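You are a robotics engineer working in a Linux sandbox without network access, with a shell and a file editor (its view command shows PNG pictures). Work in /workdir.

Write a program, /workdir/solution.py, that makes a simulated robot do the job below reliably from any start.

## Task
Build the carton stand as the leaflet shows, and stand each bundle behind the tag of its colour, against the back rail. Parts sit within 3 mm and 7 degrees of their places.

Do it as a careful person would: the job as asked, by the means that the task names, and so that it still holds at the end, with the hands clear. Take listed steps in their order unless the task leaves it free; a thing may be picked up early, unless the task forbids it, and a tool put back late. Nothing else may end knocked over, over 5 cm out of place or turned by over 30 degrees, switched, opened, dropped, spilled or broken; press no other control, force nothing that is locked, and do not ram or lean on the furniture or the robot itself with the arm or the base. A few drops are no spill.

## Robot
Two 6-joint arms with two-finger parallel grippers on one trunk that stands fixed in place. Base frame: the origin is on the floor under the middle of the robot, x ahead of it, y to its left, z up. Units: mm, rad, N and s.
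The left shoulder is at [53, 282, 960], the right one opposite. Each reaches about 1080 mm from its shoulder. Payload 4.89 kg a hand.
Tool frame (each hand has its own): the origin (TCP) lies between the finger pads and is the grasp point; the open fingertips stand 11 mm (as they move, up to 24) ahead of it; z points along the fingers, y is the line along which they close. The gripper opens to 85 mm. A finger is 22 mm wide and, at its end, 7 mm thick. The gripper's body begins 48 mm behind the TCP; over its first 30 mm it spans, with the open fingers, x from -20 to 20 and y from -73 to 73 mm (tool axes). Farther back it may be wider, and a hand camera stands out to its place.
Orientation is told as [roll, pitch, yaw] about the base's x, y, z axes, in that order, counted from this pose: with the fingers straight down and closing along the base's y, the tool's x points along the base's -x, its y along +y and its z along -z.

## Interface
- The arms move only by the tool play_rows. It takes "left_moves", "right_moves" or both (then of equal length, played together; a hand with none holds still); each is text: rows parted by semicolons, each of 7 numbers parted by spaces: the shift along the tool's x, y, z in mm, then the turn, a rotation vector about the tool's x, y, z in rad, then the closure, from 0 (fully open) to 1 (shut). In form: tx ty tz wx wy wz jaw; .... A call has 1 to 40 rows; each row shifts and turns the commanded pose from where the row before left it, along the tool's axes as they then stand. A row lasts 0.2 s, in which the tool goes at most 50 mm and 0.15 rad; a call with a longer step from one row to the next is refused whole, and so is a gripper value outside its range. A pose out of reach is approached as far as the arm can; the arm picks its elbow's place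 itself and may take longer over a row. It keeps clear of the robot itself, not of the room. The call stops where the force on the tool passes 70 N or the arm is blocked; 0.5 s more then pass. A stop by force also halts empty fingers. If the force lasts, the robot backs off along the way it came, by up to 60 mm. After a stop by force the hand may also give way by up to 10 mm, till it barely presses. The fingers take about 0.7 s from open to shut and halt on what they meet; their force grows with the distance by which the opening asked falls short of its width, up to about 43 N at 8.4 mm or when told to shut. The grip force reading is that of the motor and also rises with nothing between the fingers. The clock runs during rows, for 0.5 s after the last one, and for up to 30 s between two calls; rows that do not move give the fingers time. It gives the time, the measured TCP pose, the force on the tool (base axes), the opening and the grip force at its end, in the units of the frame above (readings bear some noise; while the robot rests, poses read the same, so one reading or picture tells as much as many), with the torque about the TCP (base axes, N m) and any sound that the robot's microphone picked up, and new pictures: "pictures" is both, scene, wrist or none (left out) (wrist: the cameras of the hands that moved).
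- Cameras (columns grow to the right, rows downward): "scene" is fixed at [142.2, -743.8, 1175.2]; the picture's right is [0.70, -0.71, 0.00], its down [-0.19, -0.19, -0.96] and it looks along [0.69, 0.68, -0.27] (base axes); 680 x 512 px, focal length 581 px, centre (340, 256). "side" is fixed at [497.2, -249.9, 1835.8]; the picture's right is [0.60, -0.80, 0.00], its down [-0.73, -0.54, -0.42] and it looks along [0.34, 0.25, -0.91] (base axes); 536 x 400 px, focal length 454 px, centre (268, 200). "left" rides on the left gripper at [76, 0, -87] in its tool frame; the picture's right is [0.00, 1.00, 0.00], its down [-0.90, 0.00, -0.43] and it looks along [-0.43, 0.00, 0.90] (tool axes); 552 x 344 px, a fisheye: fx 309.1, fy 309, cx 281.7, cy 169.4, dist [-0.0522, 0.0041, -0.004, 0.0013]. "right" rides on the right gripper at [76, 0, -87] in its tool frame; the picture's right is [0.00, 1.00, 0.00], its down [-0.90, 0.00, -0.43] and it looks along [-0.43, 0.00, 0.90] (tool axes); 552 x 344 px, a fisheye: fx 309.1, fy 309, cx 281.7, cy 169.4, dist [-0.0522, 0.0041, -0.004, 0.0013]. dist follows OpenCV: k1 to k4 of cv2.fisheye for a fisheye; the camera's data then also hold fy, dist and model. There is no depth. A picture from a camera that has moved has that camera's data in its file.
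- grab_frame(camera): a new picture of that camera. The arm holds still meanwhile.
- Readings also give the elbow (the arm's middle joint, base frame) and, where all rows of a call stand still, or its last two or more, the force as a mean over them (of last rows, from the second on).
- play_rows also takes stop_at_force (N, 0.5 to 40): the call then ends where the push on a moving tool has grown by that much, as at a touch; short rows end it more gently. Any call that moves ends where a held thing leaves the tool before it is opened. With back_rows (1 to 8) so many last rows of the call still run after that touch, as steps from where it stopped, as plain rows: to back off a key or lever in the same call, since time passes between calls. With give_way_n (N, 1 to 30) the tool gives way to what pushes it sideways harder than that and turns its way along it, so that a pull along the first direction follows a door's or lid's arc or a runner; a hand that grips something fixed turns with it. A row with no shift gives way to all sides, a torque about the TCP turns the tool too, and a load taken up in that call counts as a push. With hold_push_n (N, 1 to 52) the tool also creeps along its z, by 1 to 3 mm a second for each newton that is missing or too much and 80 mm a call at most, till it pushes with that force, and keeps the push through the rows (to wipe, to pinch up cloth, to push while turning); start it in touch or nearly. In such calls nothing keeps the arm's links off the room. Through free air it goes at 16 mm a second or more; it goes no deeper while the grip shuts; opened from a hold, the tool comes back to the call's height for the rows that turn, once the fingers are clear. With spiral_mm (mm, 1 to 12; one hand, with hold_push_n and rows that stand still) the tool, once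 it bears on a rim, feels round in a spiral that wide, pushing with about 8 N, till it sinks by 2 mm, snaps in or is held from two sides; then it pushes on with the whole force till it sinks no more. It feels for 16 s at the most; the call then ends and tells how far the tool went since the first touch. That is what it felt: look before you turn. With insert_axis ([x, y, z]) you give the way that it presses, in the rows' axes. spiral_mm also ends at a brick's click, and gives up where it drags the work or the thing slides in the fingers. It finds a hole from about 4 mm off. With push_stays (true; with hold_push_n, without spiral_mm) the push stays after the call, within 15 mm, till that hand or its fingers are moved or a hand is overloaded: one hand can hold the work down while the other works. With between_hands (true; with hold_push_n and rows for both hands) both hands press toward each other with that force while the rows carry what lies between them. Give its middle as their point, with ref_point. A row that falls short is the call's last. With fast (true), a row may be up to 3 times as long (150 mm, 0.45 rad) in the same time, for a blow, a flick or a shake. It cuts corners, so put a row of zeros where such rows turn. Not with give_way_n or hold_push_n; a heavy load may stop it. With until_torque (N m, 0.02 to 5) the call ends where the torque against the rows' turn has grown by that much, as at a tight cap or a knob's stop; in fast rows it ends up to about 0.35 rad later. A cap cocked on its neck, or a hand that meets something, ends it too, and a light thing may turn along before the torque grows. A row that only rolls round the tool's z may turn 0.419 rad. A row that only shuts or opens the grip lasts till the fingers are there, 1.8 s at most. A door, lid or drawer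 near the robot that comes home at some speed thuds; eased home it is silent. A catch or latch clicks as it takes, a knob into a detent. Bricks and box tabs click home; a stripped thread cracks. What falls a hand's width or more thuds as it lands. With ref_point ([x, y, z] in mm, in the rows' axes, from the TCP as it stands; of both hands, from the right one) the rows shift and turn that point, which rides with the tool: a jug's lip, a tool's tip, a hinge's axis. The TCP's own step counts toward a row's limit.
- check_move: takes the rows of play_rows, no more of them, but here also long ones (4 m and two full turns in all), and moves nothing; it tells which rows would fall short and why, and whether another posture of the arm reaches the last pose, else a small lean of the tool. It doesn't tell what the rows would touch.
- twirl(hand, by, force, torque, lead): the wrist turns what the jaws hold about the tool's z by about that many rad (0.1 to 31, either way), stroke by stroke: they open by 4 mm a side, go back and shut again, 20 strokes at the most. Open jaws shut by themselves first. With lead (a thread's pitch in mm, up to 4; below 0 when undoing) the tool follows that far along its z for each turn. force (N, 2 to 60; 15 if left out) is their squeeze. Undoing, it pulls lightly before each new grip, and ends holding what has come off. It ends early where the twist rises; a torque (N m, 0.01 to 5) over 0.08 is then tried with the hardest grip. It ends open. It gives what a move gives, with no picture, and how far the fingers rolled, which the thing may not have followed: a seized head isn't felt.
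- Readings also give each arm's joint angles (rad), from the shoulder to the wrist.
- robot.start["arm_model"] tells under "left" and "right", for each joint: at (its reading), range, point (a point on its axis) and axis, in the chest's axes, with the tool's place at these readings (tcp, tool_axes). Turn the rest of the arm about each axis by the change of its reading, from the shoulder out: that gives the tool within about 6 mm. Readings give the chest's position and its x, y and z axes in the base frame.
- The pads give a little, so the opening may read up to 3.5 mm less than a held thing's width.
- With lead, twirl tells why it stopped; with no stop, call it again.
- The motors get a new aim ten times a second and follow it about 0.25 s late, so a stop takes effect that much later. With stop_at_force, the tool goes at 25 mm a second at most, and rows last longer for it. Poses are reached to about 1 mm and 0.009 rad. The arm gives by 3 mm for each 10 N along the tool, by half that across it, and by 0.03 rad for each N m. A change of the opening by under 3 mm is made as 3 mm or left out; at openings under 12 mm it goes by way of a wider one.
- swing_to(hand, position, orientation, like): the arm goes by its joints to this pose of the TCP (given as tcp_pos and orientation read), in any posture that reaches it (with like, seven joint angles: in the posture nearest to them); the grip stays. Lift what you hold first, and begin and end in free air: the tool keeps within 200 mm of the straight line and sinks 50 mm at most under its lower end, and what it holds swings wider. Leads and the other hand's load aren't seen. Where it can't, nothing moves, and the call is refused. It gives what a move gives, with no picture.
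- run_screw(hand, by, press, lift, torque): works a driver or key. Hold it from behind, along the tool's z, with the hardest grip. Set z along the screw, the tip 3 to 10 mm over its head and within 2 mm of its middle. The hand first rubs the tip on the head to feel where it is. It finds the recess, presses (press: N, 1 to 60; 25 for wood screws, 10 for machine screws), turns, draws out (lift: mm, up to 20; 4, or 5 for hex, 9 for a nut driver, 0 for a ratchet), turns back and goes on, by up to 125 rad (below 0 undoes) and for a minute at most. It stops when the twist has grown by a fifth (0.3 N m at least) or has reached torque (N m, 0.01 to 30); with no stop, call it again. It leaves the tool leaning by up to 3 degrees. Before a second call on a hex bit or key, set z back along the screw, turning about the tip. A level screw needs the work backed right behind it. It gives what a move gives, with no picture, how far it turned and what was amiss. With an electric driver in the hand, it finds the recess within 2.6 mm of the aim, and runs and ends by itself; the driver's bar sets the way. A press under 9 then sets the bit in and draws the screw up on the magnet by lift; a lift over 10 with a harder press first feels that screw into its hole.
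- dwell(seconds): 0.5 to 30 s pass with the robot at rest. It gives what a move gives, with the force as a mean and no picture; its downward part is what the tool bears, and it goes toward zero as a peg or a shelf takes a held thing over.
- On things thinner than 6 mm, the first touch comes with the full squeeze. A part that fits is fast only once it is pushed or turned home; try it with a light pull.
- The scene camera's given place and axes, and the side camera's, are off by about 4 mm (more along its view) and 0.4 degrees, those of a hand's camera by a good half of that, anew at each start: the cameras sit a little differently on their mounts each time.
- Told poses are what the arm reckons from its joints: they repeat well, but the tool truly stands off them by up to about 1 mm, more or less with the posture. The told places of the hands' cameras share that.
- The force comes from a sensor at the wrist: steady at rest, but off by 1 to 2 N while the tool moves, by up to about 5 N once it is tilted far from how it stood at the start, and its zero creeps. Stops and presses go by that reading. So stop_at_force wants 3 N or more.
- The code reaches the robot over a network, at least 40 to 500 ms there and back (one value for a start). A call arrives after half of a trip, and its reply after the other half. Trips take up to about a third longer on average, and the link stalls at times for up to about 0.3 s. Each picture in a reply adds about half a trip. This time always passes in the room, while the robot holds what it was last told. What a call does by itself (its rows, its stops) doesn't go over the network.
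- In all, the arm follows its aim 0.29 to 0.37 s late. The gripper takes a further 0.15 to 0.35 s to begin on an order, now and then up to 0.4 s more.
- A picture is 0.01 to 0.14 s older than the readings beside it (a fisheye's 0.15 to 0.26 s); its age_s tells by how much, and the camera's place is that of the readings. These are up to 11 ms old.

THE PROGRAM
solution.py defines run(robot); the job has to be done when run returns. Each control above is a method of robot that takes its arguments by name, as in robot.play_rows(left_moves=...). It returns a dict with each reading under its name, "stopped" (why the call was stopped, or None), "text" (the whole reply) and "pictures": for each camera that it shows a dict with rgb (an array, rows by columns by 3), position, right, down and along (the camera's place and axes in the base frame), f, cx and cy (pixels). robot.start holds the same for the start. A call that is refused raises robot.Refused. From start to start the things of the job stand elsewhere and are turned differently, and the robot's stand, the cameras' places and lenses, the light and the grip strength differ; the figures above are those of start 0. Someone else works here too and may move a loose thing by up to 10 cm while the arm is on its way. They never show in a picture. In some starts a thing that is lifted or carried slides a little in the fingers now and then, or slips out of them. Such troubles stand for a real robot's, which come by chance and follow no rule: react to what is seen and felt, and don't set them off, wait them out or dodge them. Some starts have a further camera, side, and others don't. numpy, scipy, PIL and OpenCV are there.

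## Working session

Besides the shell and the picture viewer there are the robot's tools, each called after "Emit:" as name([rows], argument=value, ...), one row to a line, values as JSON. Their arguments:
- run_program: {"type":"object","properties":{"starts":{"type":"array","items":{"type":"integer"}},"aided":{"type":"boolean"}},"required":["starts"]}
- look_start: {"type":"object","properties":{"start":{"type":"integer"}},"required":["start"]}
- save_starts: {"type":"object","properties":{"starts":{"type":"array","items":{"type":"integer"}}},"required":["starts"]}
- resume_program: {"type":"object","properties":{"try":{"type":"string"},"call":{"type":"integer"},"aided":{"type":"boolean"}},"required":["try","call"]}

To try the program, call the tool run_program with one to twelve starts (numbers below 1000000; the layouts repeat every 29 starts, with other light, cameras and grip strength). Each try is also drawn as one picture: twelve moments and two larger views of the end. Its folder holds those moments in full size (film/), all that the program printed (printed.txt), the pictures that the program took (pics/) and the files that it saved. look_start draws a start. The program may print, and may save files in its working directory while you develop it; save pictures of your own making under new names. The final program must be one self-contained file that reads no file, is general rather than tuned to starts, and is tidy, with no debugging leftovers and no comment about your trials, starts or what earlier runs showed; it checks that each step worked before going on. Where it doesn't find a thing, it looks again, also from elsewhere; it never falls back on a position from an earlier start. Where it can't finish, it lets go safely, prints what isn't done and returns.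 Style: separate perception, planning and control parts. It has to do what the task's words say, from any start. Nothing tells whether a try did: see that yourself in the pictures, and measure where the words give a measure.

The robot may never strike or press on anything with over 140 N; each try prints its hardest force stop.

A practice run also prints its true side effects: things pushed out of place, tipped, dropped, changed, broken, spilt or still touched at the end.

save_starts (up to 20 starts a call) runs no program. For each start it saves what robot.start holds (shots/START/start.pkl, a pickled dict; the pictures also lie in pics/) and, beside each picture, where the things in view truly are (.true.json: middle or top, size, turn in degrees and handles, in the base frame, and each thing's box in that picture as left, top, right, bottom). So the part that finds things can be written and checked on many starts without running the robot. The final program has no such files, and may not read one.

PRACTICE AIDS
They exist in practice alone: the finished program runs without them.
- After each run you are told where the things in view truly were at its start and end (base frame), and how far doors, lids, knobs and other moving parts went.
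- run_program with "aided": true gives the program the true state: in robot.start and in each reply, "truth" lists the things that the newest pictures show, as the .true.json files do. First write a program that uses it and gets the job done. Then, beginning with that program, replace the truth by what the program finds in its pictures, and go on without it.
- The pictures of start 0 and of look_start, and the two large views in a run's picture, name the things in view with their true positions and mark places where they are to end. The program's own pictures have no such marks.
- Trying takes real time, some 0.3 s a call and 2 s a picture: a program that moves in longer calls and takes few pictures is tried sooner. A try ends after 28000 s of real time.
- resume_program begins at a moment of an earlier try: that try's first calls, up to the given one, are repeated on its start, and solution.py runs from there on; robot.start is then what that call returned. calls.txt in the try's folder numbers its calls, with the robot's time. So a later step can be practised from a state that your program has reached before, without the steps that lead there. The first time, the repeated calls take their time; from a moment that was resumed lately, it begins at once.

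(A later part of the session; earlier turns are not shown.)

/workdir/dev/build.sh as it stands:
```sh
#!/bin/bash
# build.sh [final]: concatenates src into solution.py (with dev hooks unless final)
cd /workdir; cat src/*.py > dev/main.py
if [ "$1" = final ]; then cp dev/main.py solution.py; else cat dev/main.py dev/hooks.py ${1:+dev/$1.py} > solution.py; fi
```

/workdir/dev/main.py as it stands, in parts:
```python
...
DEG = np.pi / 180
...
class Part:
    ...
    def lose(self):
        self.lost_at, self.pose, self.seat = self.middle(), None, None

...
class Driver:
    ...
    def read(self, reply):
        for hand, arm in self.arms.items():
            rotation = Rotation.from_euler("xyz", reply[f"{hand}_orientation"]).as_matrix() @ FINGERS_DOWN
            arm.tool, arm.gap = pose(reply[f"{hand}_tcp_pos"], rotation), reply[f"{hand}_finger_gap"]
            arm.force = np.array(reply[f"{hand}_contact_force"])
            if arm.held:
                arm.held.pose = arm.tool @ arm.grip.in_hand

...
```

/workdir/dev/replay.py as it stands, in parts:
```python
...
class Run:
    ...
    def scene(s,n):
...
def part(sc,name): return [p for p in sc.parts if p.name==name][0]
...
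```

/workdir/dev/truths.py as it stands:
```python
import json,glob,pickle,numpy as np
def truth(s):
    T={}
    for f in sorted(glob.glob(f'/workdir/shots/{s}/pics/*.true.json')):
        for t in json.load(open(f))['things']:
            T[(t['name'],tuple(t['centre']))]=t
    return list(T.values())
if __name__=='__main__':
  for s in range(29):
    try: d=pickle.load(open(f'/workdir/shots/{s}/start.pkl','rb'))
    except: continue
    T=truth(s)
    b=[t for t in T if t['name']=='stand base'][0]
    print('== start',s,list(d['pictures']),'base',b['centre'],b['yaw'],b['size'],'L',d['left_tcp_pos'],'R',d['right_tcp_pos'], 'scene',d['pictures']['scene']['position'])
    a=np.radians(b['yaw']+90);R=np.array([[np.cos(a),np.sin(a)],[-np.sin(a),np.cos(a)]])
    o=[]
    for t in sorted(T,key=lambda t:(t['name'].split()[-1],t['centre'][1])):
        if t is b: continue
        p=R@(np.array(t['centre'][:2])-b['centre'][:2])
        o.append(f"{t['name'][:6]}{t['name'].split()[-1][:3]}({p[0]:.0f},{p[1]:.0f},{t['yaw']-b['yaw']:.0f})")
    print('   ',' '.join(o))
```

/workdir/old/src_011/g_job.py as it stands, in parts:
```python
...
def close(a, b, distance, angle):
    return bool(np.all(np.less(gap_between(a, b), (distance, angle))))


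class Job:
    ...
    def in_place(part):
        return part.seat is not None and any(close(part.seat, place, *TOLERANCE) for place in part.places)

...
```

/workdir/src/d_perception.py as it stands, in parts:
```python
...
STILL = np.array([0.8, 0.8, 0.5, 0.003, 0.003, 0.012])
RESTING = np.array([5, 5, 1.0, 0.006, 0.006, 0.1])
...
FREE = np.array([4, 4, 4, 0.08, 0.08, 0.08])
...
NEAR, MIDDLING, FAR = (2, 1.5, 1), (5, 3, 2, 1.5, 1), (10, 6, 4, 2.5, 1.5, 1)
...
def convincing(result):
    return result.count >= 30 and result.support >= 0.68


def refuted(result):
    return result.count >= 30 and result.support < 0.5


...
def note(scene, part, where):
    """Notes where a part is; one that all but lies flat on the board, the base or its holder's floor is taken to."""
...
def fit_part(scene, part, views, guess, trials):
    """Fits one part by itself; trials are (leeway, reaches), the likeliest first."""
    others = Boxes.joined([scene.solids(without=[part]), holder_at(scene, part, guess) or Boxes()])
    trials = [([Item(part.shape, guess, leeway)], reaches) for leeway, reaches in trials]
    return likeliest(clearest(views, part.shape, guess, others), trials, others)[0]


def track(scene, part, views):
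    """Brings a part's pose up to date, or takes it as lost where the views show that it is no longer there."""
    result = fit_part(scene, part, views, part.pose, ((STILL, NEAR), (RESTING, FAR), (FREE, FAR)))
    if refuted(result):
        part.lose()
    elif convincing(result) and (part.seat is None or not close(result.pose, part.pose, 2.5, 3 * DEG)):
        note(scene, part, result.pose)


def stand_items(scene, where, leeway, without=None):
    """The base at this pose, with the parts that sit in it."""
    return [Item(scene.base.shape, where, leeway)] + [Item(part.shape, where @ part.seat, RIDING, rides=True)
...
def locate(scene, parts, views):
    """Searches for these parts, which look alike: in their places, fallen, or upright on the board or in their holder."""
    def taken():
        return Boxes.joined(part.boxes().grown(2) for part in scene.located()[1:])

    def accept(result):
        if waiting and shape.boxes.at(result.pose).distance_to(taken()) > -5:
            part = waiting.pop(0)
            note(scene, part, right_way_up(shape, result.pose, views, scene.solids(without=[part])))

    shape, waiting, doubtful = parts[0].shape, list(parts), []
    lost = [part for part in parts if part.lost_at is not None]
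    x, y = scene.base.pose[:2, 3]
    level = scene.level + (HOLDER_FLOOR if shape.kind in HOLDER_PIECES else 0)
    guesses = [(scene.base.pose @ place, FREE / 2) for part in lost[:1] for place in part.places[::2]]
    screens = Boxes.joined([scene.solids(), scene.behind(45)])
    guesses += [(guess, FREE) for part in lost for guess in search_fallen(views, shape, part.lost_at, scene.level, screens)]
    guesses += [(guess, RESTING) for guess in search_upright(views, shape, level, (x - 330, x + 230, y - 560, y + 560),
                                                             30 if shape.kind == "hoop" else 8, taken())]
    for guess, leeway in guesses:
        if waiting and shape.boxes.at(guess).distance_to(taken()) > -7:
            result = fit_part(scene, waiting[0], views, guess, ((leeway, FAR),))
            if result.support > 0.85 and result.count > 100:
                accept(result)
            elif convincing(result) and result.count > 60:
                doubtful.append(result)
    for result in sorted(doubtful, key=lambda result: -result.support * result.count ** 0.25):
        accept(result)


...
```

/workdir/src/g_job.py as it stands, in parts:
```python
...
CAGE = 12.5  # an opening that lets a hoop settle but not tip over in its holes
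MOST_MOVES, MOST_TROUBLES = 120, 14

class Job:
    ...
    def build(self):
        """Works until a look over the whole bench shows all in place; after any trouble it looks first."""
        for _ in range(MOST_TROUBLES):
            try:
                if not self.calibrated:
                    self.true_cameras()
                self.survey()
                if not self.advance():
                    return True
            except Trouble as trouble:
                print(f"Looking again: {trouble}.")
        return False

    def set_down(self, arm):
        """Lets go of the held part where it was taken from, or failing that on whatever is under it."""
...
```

```bash
cd /workdir && cat dev/replay.py dev/stock.py dev/fake.py dev/dry.py; ls runs; grep -n "fit" runs/014_start4/log.txt | sed -n '/\[28[0-9]/,$p' | head -40
```

```text
from util import *
class Run:
    def __init__(s,name):
        s.dir=glob.glob(f'/workdir/runs/{name}*')[0];s.snaps=pickle.load(open(s.dir+'/snaps.pkl','rb'))
    def scene(s,n):
        d=s.snaps[n];sc=Scene()
        for h,(t,g,f) in d['arms'].items(): sc.arms[h].tool,sc.arms[h].gap,sc.arms[h].camera_fix=t,g,f
        for p in sc.parts:
            p.pose,lv,p.seat,h=d['parts'][p.name];p.holder=Boxes(*h)
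            if p is sc.base: sc.level=lv
            if 'more' in d: p.goal,p.picked_at,p.lost_at=d['more'][p.name]
        for h,(nm,g) in d.get('held',{}).items(): sc.arms[h].held,sc.arms[h].grip=part(sc,nm),Grip(*g)
        sc.back=d.get('back',0)
        if sc.base.pose is not None: sc.fence_in()
        return sc
    def file(s,n):
        fs=sorted(f for f in glob.glob(s.dir+'/pics/*.png') if '/000_' not in f and f.endswith(('left.png','right.png')))
        return fs[len(fs)-len(s.snaps)+sorted(s.snaps).index(n)]
    def view(s,n,fix_from=None):
        sc=s.scene(n);h=s.snaps[n]['hand'];f=s.file(n)
        if fix_from: sc.arms[h].camera_fix=s.snaps[fix_from]['arms'][h][2]
        d=json.load(open(f[:-4]+'.json'));d['rgb']=cv2.imread(f)[...,::-1].copy()
        v=View(d,sc.arms[h],sc.arms.values());v.n=n;return v
    def show(s,ns,cols=2,scale=1.5,at=None):
        ims=[]
        for n in ns:
            sc=s.scene(at or n);v=s.view(n)
            im=draw(v,[(p.shape,p.pose) for p in sc.located()],Boxes.joined(p.holder for p in sc.parts),s=scale)
            cv2.putText(im,str(n)+v.hand,(4,16),0,.6,(0,255,255),1);ims.append(im)
        tile(ims,cols)
def part(sc,name): return [p for p in sc.parts if p.name==name][0]
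if __name__=='__main__':
    r=Run(sys.argv[1]);ns=list(map(int,sys.argv[2:]));r.show(ns,2 if len(ns)<=4 else 3,1.5 if len(ns)<=4 else 1)
"""stock.py RUN first count [lost x y z]: re-runs review + take_stock on a run's views"""
from replay import *
r=Run(sys.argv[1]);ns=[n for n in sorted(r.snaps) if n>=int(sys.argv[2])][:int(sys.argv[3])]
sc=r.scene(ns[-1]);views=[r.view(n) for n in ns];print(ns)
for p in sc.missing():
    if len(sys.argv)>4: p.lost_at=np.array(sys.argv[4:7],float)
was={p.name:p.pose for p in sc.parts}
_fr=main.fit_part
def fr(sc,p,v,g,tr):
    x=_fr(sc,p,v,g,tr)
    if x.support>.5 and p.pose is None or p.pose is not None and x.support<.85: print('   ',p.name,'fit',P6(x.pose),'%.2f'%x.support,x.count)
    return x
main.fit_part=fr
t=time.time();print(review(sc,views));take_stock(sc,views);print('%.1fs'%(time.time()-t))
for p in sc.parts:
    if p.pose is None or was[p.name] is None or not close(p.pose,was[p.name],1.5,.03): print(p.name,None if p.pose is None else (P6(p.pose),p.middle()))
ims=[draw(v,[(p.shape,p.pose) for p in sc.located()],Boxes.joined(p.holder for p in sc.parts),s=1) for v in views[-9:]];tile(ims,3)
"""kinematic dry run: perception replaced by truth"""
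import sys;sys.path.insert(0,'/workdir/dev')
from dry import *
class Fake:
    Refused=ZeroDivisionError
    def __init__(s,n):
        s.start=pickle.load(open(f'/workdir/shots/{n}/start.pkl','rb'));s.clock=0;s.calls=0;s.pics=0
        s.T={h:pose(s.start[h+'_tcp_pos'],FINGERS_DOWN) for h in HANDS};s.gap={h:85. for h in HANDS};s.width={h:0 for h in HANDS};s.jaw={h:0 for h in HANDS}
    def play_rows(s,left_moves=None,right_moves=None,**k):
        h='left' if left_moves else 'right';rows=[np.array(r.split(),float) for r in (left_moves or right_moves).split(';')]
        assert len(rows)<=40
        for r in rows:
            assert np.linalg.norm(r[:3])<=50 and np.linalg.norm(r[3:6])<=.15,r
            s.T[h]=s.T[h]@pose(r[:3],turn(r[3:6]));s.clock+=max(.2,np.linalg.norm(r[:3])/25 if k else 0)
            if posture(h,s.T[h]).stretch>816: print('  !! stretch',posture(h,s.T[h]).stretch)
        if r[6]!=s.jaw[h]: s.gap[h]=max(85*(1-r[6]),s.width[h] if 85*(1-r[6])<s.width[h] else 0);s.clock+=.7
        s.jaw[h]=r[6];s.clock+=.8;s.calls+=1
        o=dict(stopped=None,text='',clock=s.clock)
        for h in HANDS: o.update({h+'_tcp_pos':s.T[h][:3,3],h+'_orientation':Rotation.from_matrix(s.T[h][:3,:3]@FINGERS_DOWN).as_euler('xyz'),h+'_finger_gap':s.gap[h],h+'_contact_force':[0,0,0],h+'_grip_force':0})
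        return o
    def grab_frame(s,camera):
        s.pics+=1;c=s.T[camera]@CAMERA_ON_TOOL
        return dict(pictures={camera:dict(s.start['pictures'][camera],position=c[:3,3],down=c[:3,1],along=c[:3,2])})
_next=main.next_move
def setup(n,verbose=False):
    tr=scene_of(n);R=Fake(n)
    def lb(sc,*a): sc.level=758;sc.set_base(tr.base.pose);return True
    def loc(sc,parts,*a):
        for p in parts:
            q=[q for q in tr.parts if q.name==p.name][0];note(sc,p,q.pose)
    main.locate_base=lb;main.locate=loc;main.calibrate=lambda *a:True;main.track=lambda *a:True;main.track_stand=lambda *a:True
    main.fit_by_stand=lambda sc,p,v,g:g[0][0].guess
    job=Job(R);R.odd=[];R.slow=0
    def nx(sc,due):
        t=time.time();pl=_next(sc,due);R.slow=max(R.slow,time.time()-t)
        if pl: R.width[pl.hand]=pl.grip.width
        if pl is None or type(pl) is Pass or type(pl) is Put and pl.drop_off is not pl.place: R.odd.append(desc(sc,pl)[:24]+desc(sc,pl)[-8:])
        if verbose: print('%4.0f'%R.clock,desc(job.scene,pl),'%.1fs'%(time.time()-t))
        return pl
    main.next_move=nx
    pk=job.park
    def park(a):
        r=pk(a);R.parks=getattr(R,'parks',0)+1
        if verbose: print('   park',a.hand,r)
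        return r
    job.park=park
    return tr,R,job
def go(n,verbose=False):
    tr,R,job=setup(n,verbose)
    t=time.time();res=job.build();job.withdraw()
    print(n,res,'sim %.0f calls %d pics %d parks %d cpu %.0f slow %.1f'%(R.clock,R.calls,R.pics,getattr(R,'parks',0),time.time()-t,R.slow),R.odd,flush=True)
if __name__=='__main__':
    for n in sys.argv[1:]: go(int(n),len(sys.argv)==2)
from util import *
from truths import truth
def scene_of(s):
    sc=Scene();T=truth(s)
    d=pickle.load(open(f'/workdir/shots/{s}/start.pkl','rb'))
    for h,a in sc.arms.items():
        a.tool=pose(d[h+'_tcp_pos'],FINGERS_DOWN);a.lens=Lens(d['pictures'][h])
    hs=list(sc.hoops);sc.level=758
    for t in sorted(T,key=lambda t:t['name']!='stand base'):
        n=t['name'];yaw=(t['yaw']+90)*DEG;c=t['centre']
        if n=='stand base': sc.set_base(pose((c[0],c[1],780),turn(yaw*Z)));continue
        if n=='wire hoop':p=hs.pop(0)
        elif n=='back rail':p=sc.rail
        elif 'size tag' in n:p=[q for q in sc.tags if q.shape.tint==n.split()[0]][0]
        elif 'bundle' in n:p=[q for q in sc.bundles if q.shape.tint==n.split('-')[0]][0]
        else: continue
        note(sc,p,pose((c[0],c[1],t['foot_top_z'][0]),turn(yaw*Z)))
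    sc.fence_in()
    return sc
def desc(sc,pl):
    if pl is None: return 'NONE'
    kind=type(pl).__name__.upper()
    t=tool_for(pl.grip,pl.meeting if kind=='PASS' else pl.part.pose if kind=='PICK' else sc.base.pose@pl.drop_off);ps=posture(pl.hand,t)
    return '%-4s %-13s %-5s cost %4.1f site %s w%2d%s tilt %2.0f roll %4.0f str %3.0f room %.1f open %d'%(kind,pl.part.name,pl.hand,getattr(pl,'cost',0),np.round(pl.grip.site[:3,3]),pl.grip.width,' skim'*bool(pl.grip.skims),np.arccos(-t[2,2])/DEG,ps.roll/DEG,ps.stretch,pl.access.room,pl.access.opening)+(' lean %.0f'%(np.arccos(min(1,pl.drop_off[2,2]))/DEG) if kind=='PUT' else ' at %s'%t[:3,3].round())
002_start1
004_start0
005_start0
006_start0
007_start0
008_start0
009_start0
010_start0
011_start0
011_start1
011_start2
011_start3
011_start4
011_start5
012_start0
013_start3
013_start4
013_start6
013_start7
014_start3
014_start4
014_start6
014_start7
350:[280   659s]    fit base yellow [279, 280] sup 0.90 n 712 moved [ 0.17  0.06 -0.   -0.02 -0.03  0.01] to [893.37 -81.21 781.04]
351:[280   659s]    fit bundle blue [279, 280] sup 1.00 n 143 moved [-0.64 -0.16  0.07  0.   -0.14 -0.12] to [922.52 -54.81 781.11]
360:[293   679s]    fit base yellow [285, 291, 289, 283] sup 0.89 n 1949 moved [-0.22 -0.25  0.01  0.02  0.03 -0.01] to [893.15 -81.46 781.05]
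361:[293   679s]    fit hoop dark [287, 291, 293, 289] sup 0.71 n 77 moved [-2.8  -2.87 -0.01  0.05 -0.02 -2.43] to [914.65 -32.15 760.44]
362:[293   679s]    fit hoop dark [287, 291, 293, 289] sup 0.68 n 78 moved [ 2.17 -2.12  0.07  0.7  -4.35 -2.2 ] to [919.62 -31.4  760.52]
363:[293   679s]    fit hoop dark [283, 289, 293, 291] sup 0.68 n 241 moved [-0.   -0.3  -0.01  0.03 -0.03 -0.01] to [915.44  22.76 761.27]
364:[293   679s]    fit hoop dark [283, 289, 293, 291] sup 0.67 n 233 moved [-0.22 -0.32 -0.92 -0.   -0.06  0.06] to [915.23  22.74 760.36]
365:[293   679s]    fit hoop dark [283, 289, 293, 291] sup 0.65 n 235 moved [ 0.28 -0.26 -1.67  0.09 -0.5   0.13] to [915.72  22.81 759.61]
366:[293   679s]    fit hoop dark [287, 291, 293, 289] sup 1.00 n 8 moved [ 0.04  0.01  0.01  0.    0.   -0.03] to [918.06 -80.8  760.52]
367:[293   679s]    fit hoop dark [291, 293, 287, 285] sup 0.83 n 118 moved [-0.1   0.2  -0.01 -0.01  0.    0.02] to [ 920.48 -184.53  760.38]
368:[293   679s]    fit hoop dark [291, 293, 287, 285] sup 0.83 n 118 moved [-0.02  0.39 -0.14 -0.03  0.02  0.02] to [ 920.56 -184.34  760.25]
369:[293   679s]    fit hoop dark [291, 293, 287, 285] sup 0.83 n 120 moved [-0.38 -0.19 -0.8  -0.74  0.57  0.07] to [ 920.2  -184.92  759.59]
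370:[293   679s]    fit hoop dark [289, 291, 293, 283] sup 0.94 n 18 moved [ 0.02 -0.04  0.01  0.01  0.   -0.19] to [ 919.11 -133.43  760.39]
371:[293   679s]    fit rail grey [283, 289, 285, 291] sup 0.81 n 39 moved [ 0.02  0.07  0.08 -0.02 -0.    0.19] to [1005.56  -79.37  781.46]
372:[293   679s]    fit rail grey [283, 289, 285, 291] sup 0.81 n 39 moved [-0.14  0.22  0.23 -0.02 -0.01  0.32] to [1005.4   -79.21  781.6 ]
373:[293   679s]    fit rail grey [283, 289, 285, 291] sup 0.79 n 43 moved [ 0.04 -0.4   0.43 -0.35 -0.66 -0.1 ] to [1005.58  -79.83  781.81]
374:[293   679s]    fit tag green [293, 291, 283, 289] sup 0.93 n 224 moved [-0.08 -0.11  0.01  0.    0.01 -0.19] to [785.7   -5.51 761.08]
375:[293   679s]    fit tag blue [291, 293, 283, 289] sup 0.96 n 203 moved [-0.1  -0.36  0.17  0.01  0.02 -0.13] to [786.4  -57.83 761.27]
376:[293   679s]    fit tag orange [285, 287, 289, 283] sup 0.98 n 217 moved [-0.14  0.04  0.22 -0.01  0.02 -0.1 ] to [ 787.66 -109.4   761.28]
377:[293   679s]    fit tag red [287, 285, 289, 283] sup 0.95 n 168 moved [-0.14  0.25  0.11  0.    0.02 -0.  ] to [ 788.66 -161.53  761.16]
378:[293   679s]    fit bundle green [289, 283, 293, 291] sup 0.80 n 257 moved [-0.14  0.08 -0.13  0.02 -0.01 -0.09] to [931.54  -2.29 781.36]
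379:[293   679s]    fit bundle green [289, 283, 293, 291] sup 0.80 n 257 moved [-0.21  0.15 -0.17  0.05 -0.   -0.1 ] to [931.47  -2.23 781.32]
380:[293   679s]    fit bundle green [289, 283, 293, 291] sup 0.80 n 256 moved [-0.23  0.21 -0.22  0.11  0.03 -0.11] to [931.45  -2.16 781.26]
381:[293   679s]    fit bundle blue [289, 283, 293, 291] sup 1.00 n 216 moved [-0.18  0.2   0.07 -0.01  0.05 -0.14] to [922.12 -54.87 781.19]
382:[293   679s]    fit bundle orange [291, 293, 283, 289] sup 0.93 n 241 moved [-0.02 -0.07 -0.1   0.02 -0.02 -0.07] to [ 914.65 -107.    781.13]
383:[293   679s]    fit bundle red [287, 289, 283, 285] sup 0.98 n 420 moved [ 0.05  0.11  0.04  0.02 -0.04  0.12] to [ 905.66 -158.87  781.42]
407:[305   702s]    fit base yellow [297, 303, 301, 295] sup 0.89 n 1932 moved [-0.05 -0.16  0.06  0.04  0.02  0.01] to [893.1  -81.62 781.11]
408:[305   702s]    fit hoop dark [299, 305, 303, 301] sup 0.66 n 80 moved [-0.64 -0.16 -0.01  0.03 -0.   -0.04] to [913.95 -32.47 760.43]
409:[305   702s]    fit hoop dark [299, 305, 303, 301] sup 0.72 n 85 moved [-2.22 -0.08  0.03  0.08  0.01 -0.05] to [912.36 -32.39 760.47]
410:[305   702s]    fit hoop dark [299, 305, 303, 301] sup 0.67 n 88 moved [ 4.3   1.97  1.29  1.62 -5.46  0.76] to [918.89 -30.33 761.73]
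411:[305   702s]    fit hoop dark [295, 301, 305, 303] sup 0.72 n 241 moved [-0.06 -0.3   0.01  0.02 -0.03 -0.07] to [915.31  22.61 761.29]
412:[305   702s]    fit hoop dark [295, 301, 305, 303] sup 0.66 n 231 moved [-0.31 -0.28 -0.91 -0.01 -0.06  0.04] to [915.05  22.63 760.37]
413:[305   702s]    fit hoop dark [295, 301, 305, 303] sup 0.64 n 232 moved [ 0.17 -0.25 -1.52  0.07 -0.49  0.1 ] to [915.54  22.67 759.76]
414:[305   702s]    fit hoop dark [299, 303, 305, 301] sup 0.86 n 7 moved [ 0.01  0.05  0.   -0.    0.   -0.03] to [917.98 -80.92 760.51]
415:[305   702s]    fit hoop dark [299, 303, 305, 301] sup 0.86 n 7 moved [ 0.02  0.08 -0.   -0.02  0.   -0.08] to [917.99 -80.89 760.51]
416:[305   702s]    fit hoop dark [299, 303, 305, 301] sup 1.00 n 7 moved [-0.14 -0.74  0.01 -1.18  0.23 -0.14] to [917.83 -81.71 760.52]
417:[305   702s]    fit hoop dark [303, 305, 299, 297] sup 0.85 n 121 moved [-0.05  0.17  0.01 -0.02 -0.01 -0.05] to [ 920.5  -184.72  760.4 ]
418:[305   702s]    fit hoop dark [303, 305, 299, 297] sup 0.85 n 121 moved [ 0.09  0.33 -0.1  -0.07 -0.03 -0.06] to [ 920.65 -184.56  760.29]
419:[305   702s]    fit hoop dark [303, 305, 299, 297] sup 0.84 n 126 moved [ 0.11 -0.08 -0.53 -0.57  0.04 -0.02] to [ 920.66 -184.97  759.86]
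420:[305   702s]    fit hoop dark [301, 303, 305, 295] sup 0.64 n 25 moved [ 0.01  0.02  0.   -0.   -0.   -0.14] to [ 919.06 -133.52  760.39]
```

```bash
cd /workdir && python - <<'E'
import re
p='src/d_perception.py';s=open(p).read()
s=s.replace('''def refuted(result):
    return result.count >= 30 and result.support < 0.5
''','''def beyond_doubt(result):
    return result.count > 100 and result.support > 0.85


def refuted(result, least_count=30):
    return result.count >= least_count and result.support < 0.5
''')
s=s.replace('''    """Brings a part's pose up to date, or takes it as lost where the views show that it is no longer there."""
    result = fit_part(scene, part, views, part.pose, ((STILL, NEAR), (RESTING, FAR), (FREE, FAR)))
    if refuted(result):
        part.lose()
    elif convincing(result) and (part.seat is None or not close(result.pose, part.pose, 2.5, 3 * DEG)):
        note(scene, part, result.pose)
''','''    """Brings a part's pose up to date, or takes it as lost where the views show that it is no longer there.

    What sits in the stand can hardly move and is often all but hidden, so it takes more to think otherwise of it.
    """
    result = fit_part(scene, part, views, part.pose, ((STILL, NEAR), (RESTING, FAR), (FREE, FAR)))
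    if refuted(result, 30 if part.seat is None else 130):
        part.lose()
    elif convincing(result) if part.seat is None else beyond_doubt(result) and not close(result.pose, part.pose, 2.5, 3 * DEG):
        note(scene, part, result.pose)
''')
s=s.replace("if result.support > 0.85 and result.count > 100:","if beyond_doubt(result):")
open(p,'w').write(s)
p='src/g_job.py';s=open(p).read()
s=s.replace("MOST_MOVES, MOST_TROUBLES = 120, 14","MOST_MOVES = 120\nPATIENCE = 7  # so many fresh attempts may pass with no further part in its place")
s=s.replace('''        for _ in range(MOST_TROUBLES):
            try:''','''        most_placed, attempts = 0, 0
        while attempts < PATIENCE:
            try:''')
s=s.replace('''                print(f"Looking again: {trouble}.")
        return False''','''                print(f"Looking again: {trouble}.")
            placed = sum(part.in_place() for part in self.scene.parts)
            most_placed, attempts = (placed, 0) if placed > most_placed else (most_placed, attempts + 1)
        return False''')
open(p,'w').write(s)
E
dev/build.sh; cd dev; OMP_NUM_THREADS=1 python stock.py 014_start4 282 6
```

```text
[283, 285, 287, 289, 291, 293]
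    hoop 1 fit [914.65 -32.15 760.44   0.06   0.01  -1.31] 0.71 77
    hoop 2 fit [915.44  22.76 761.27  -0.07  -0.08   0.99] 0.68 241
    hoop 4 fit [ 920.48 -184.53  760.38   -0.15   -0.14    1.27] 0.83 118
    back rail fit [1005.53  -79.37  781.44    0.05   -0.19    1.36] 0.81 38
    green bundle fit [931.54  -2.29 781.36  -0.15  -0.07   0.97] 0.80 257
True
1.3s
```

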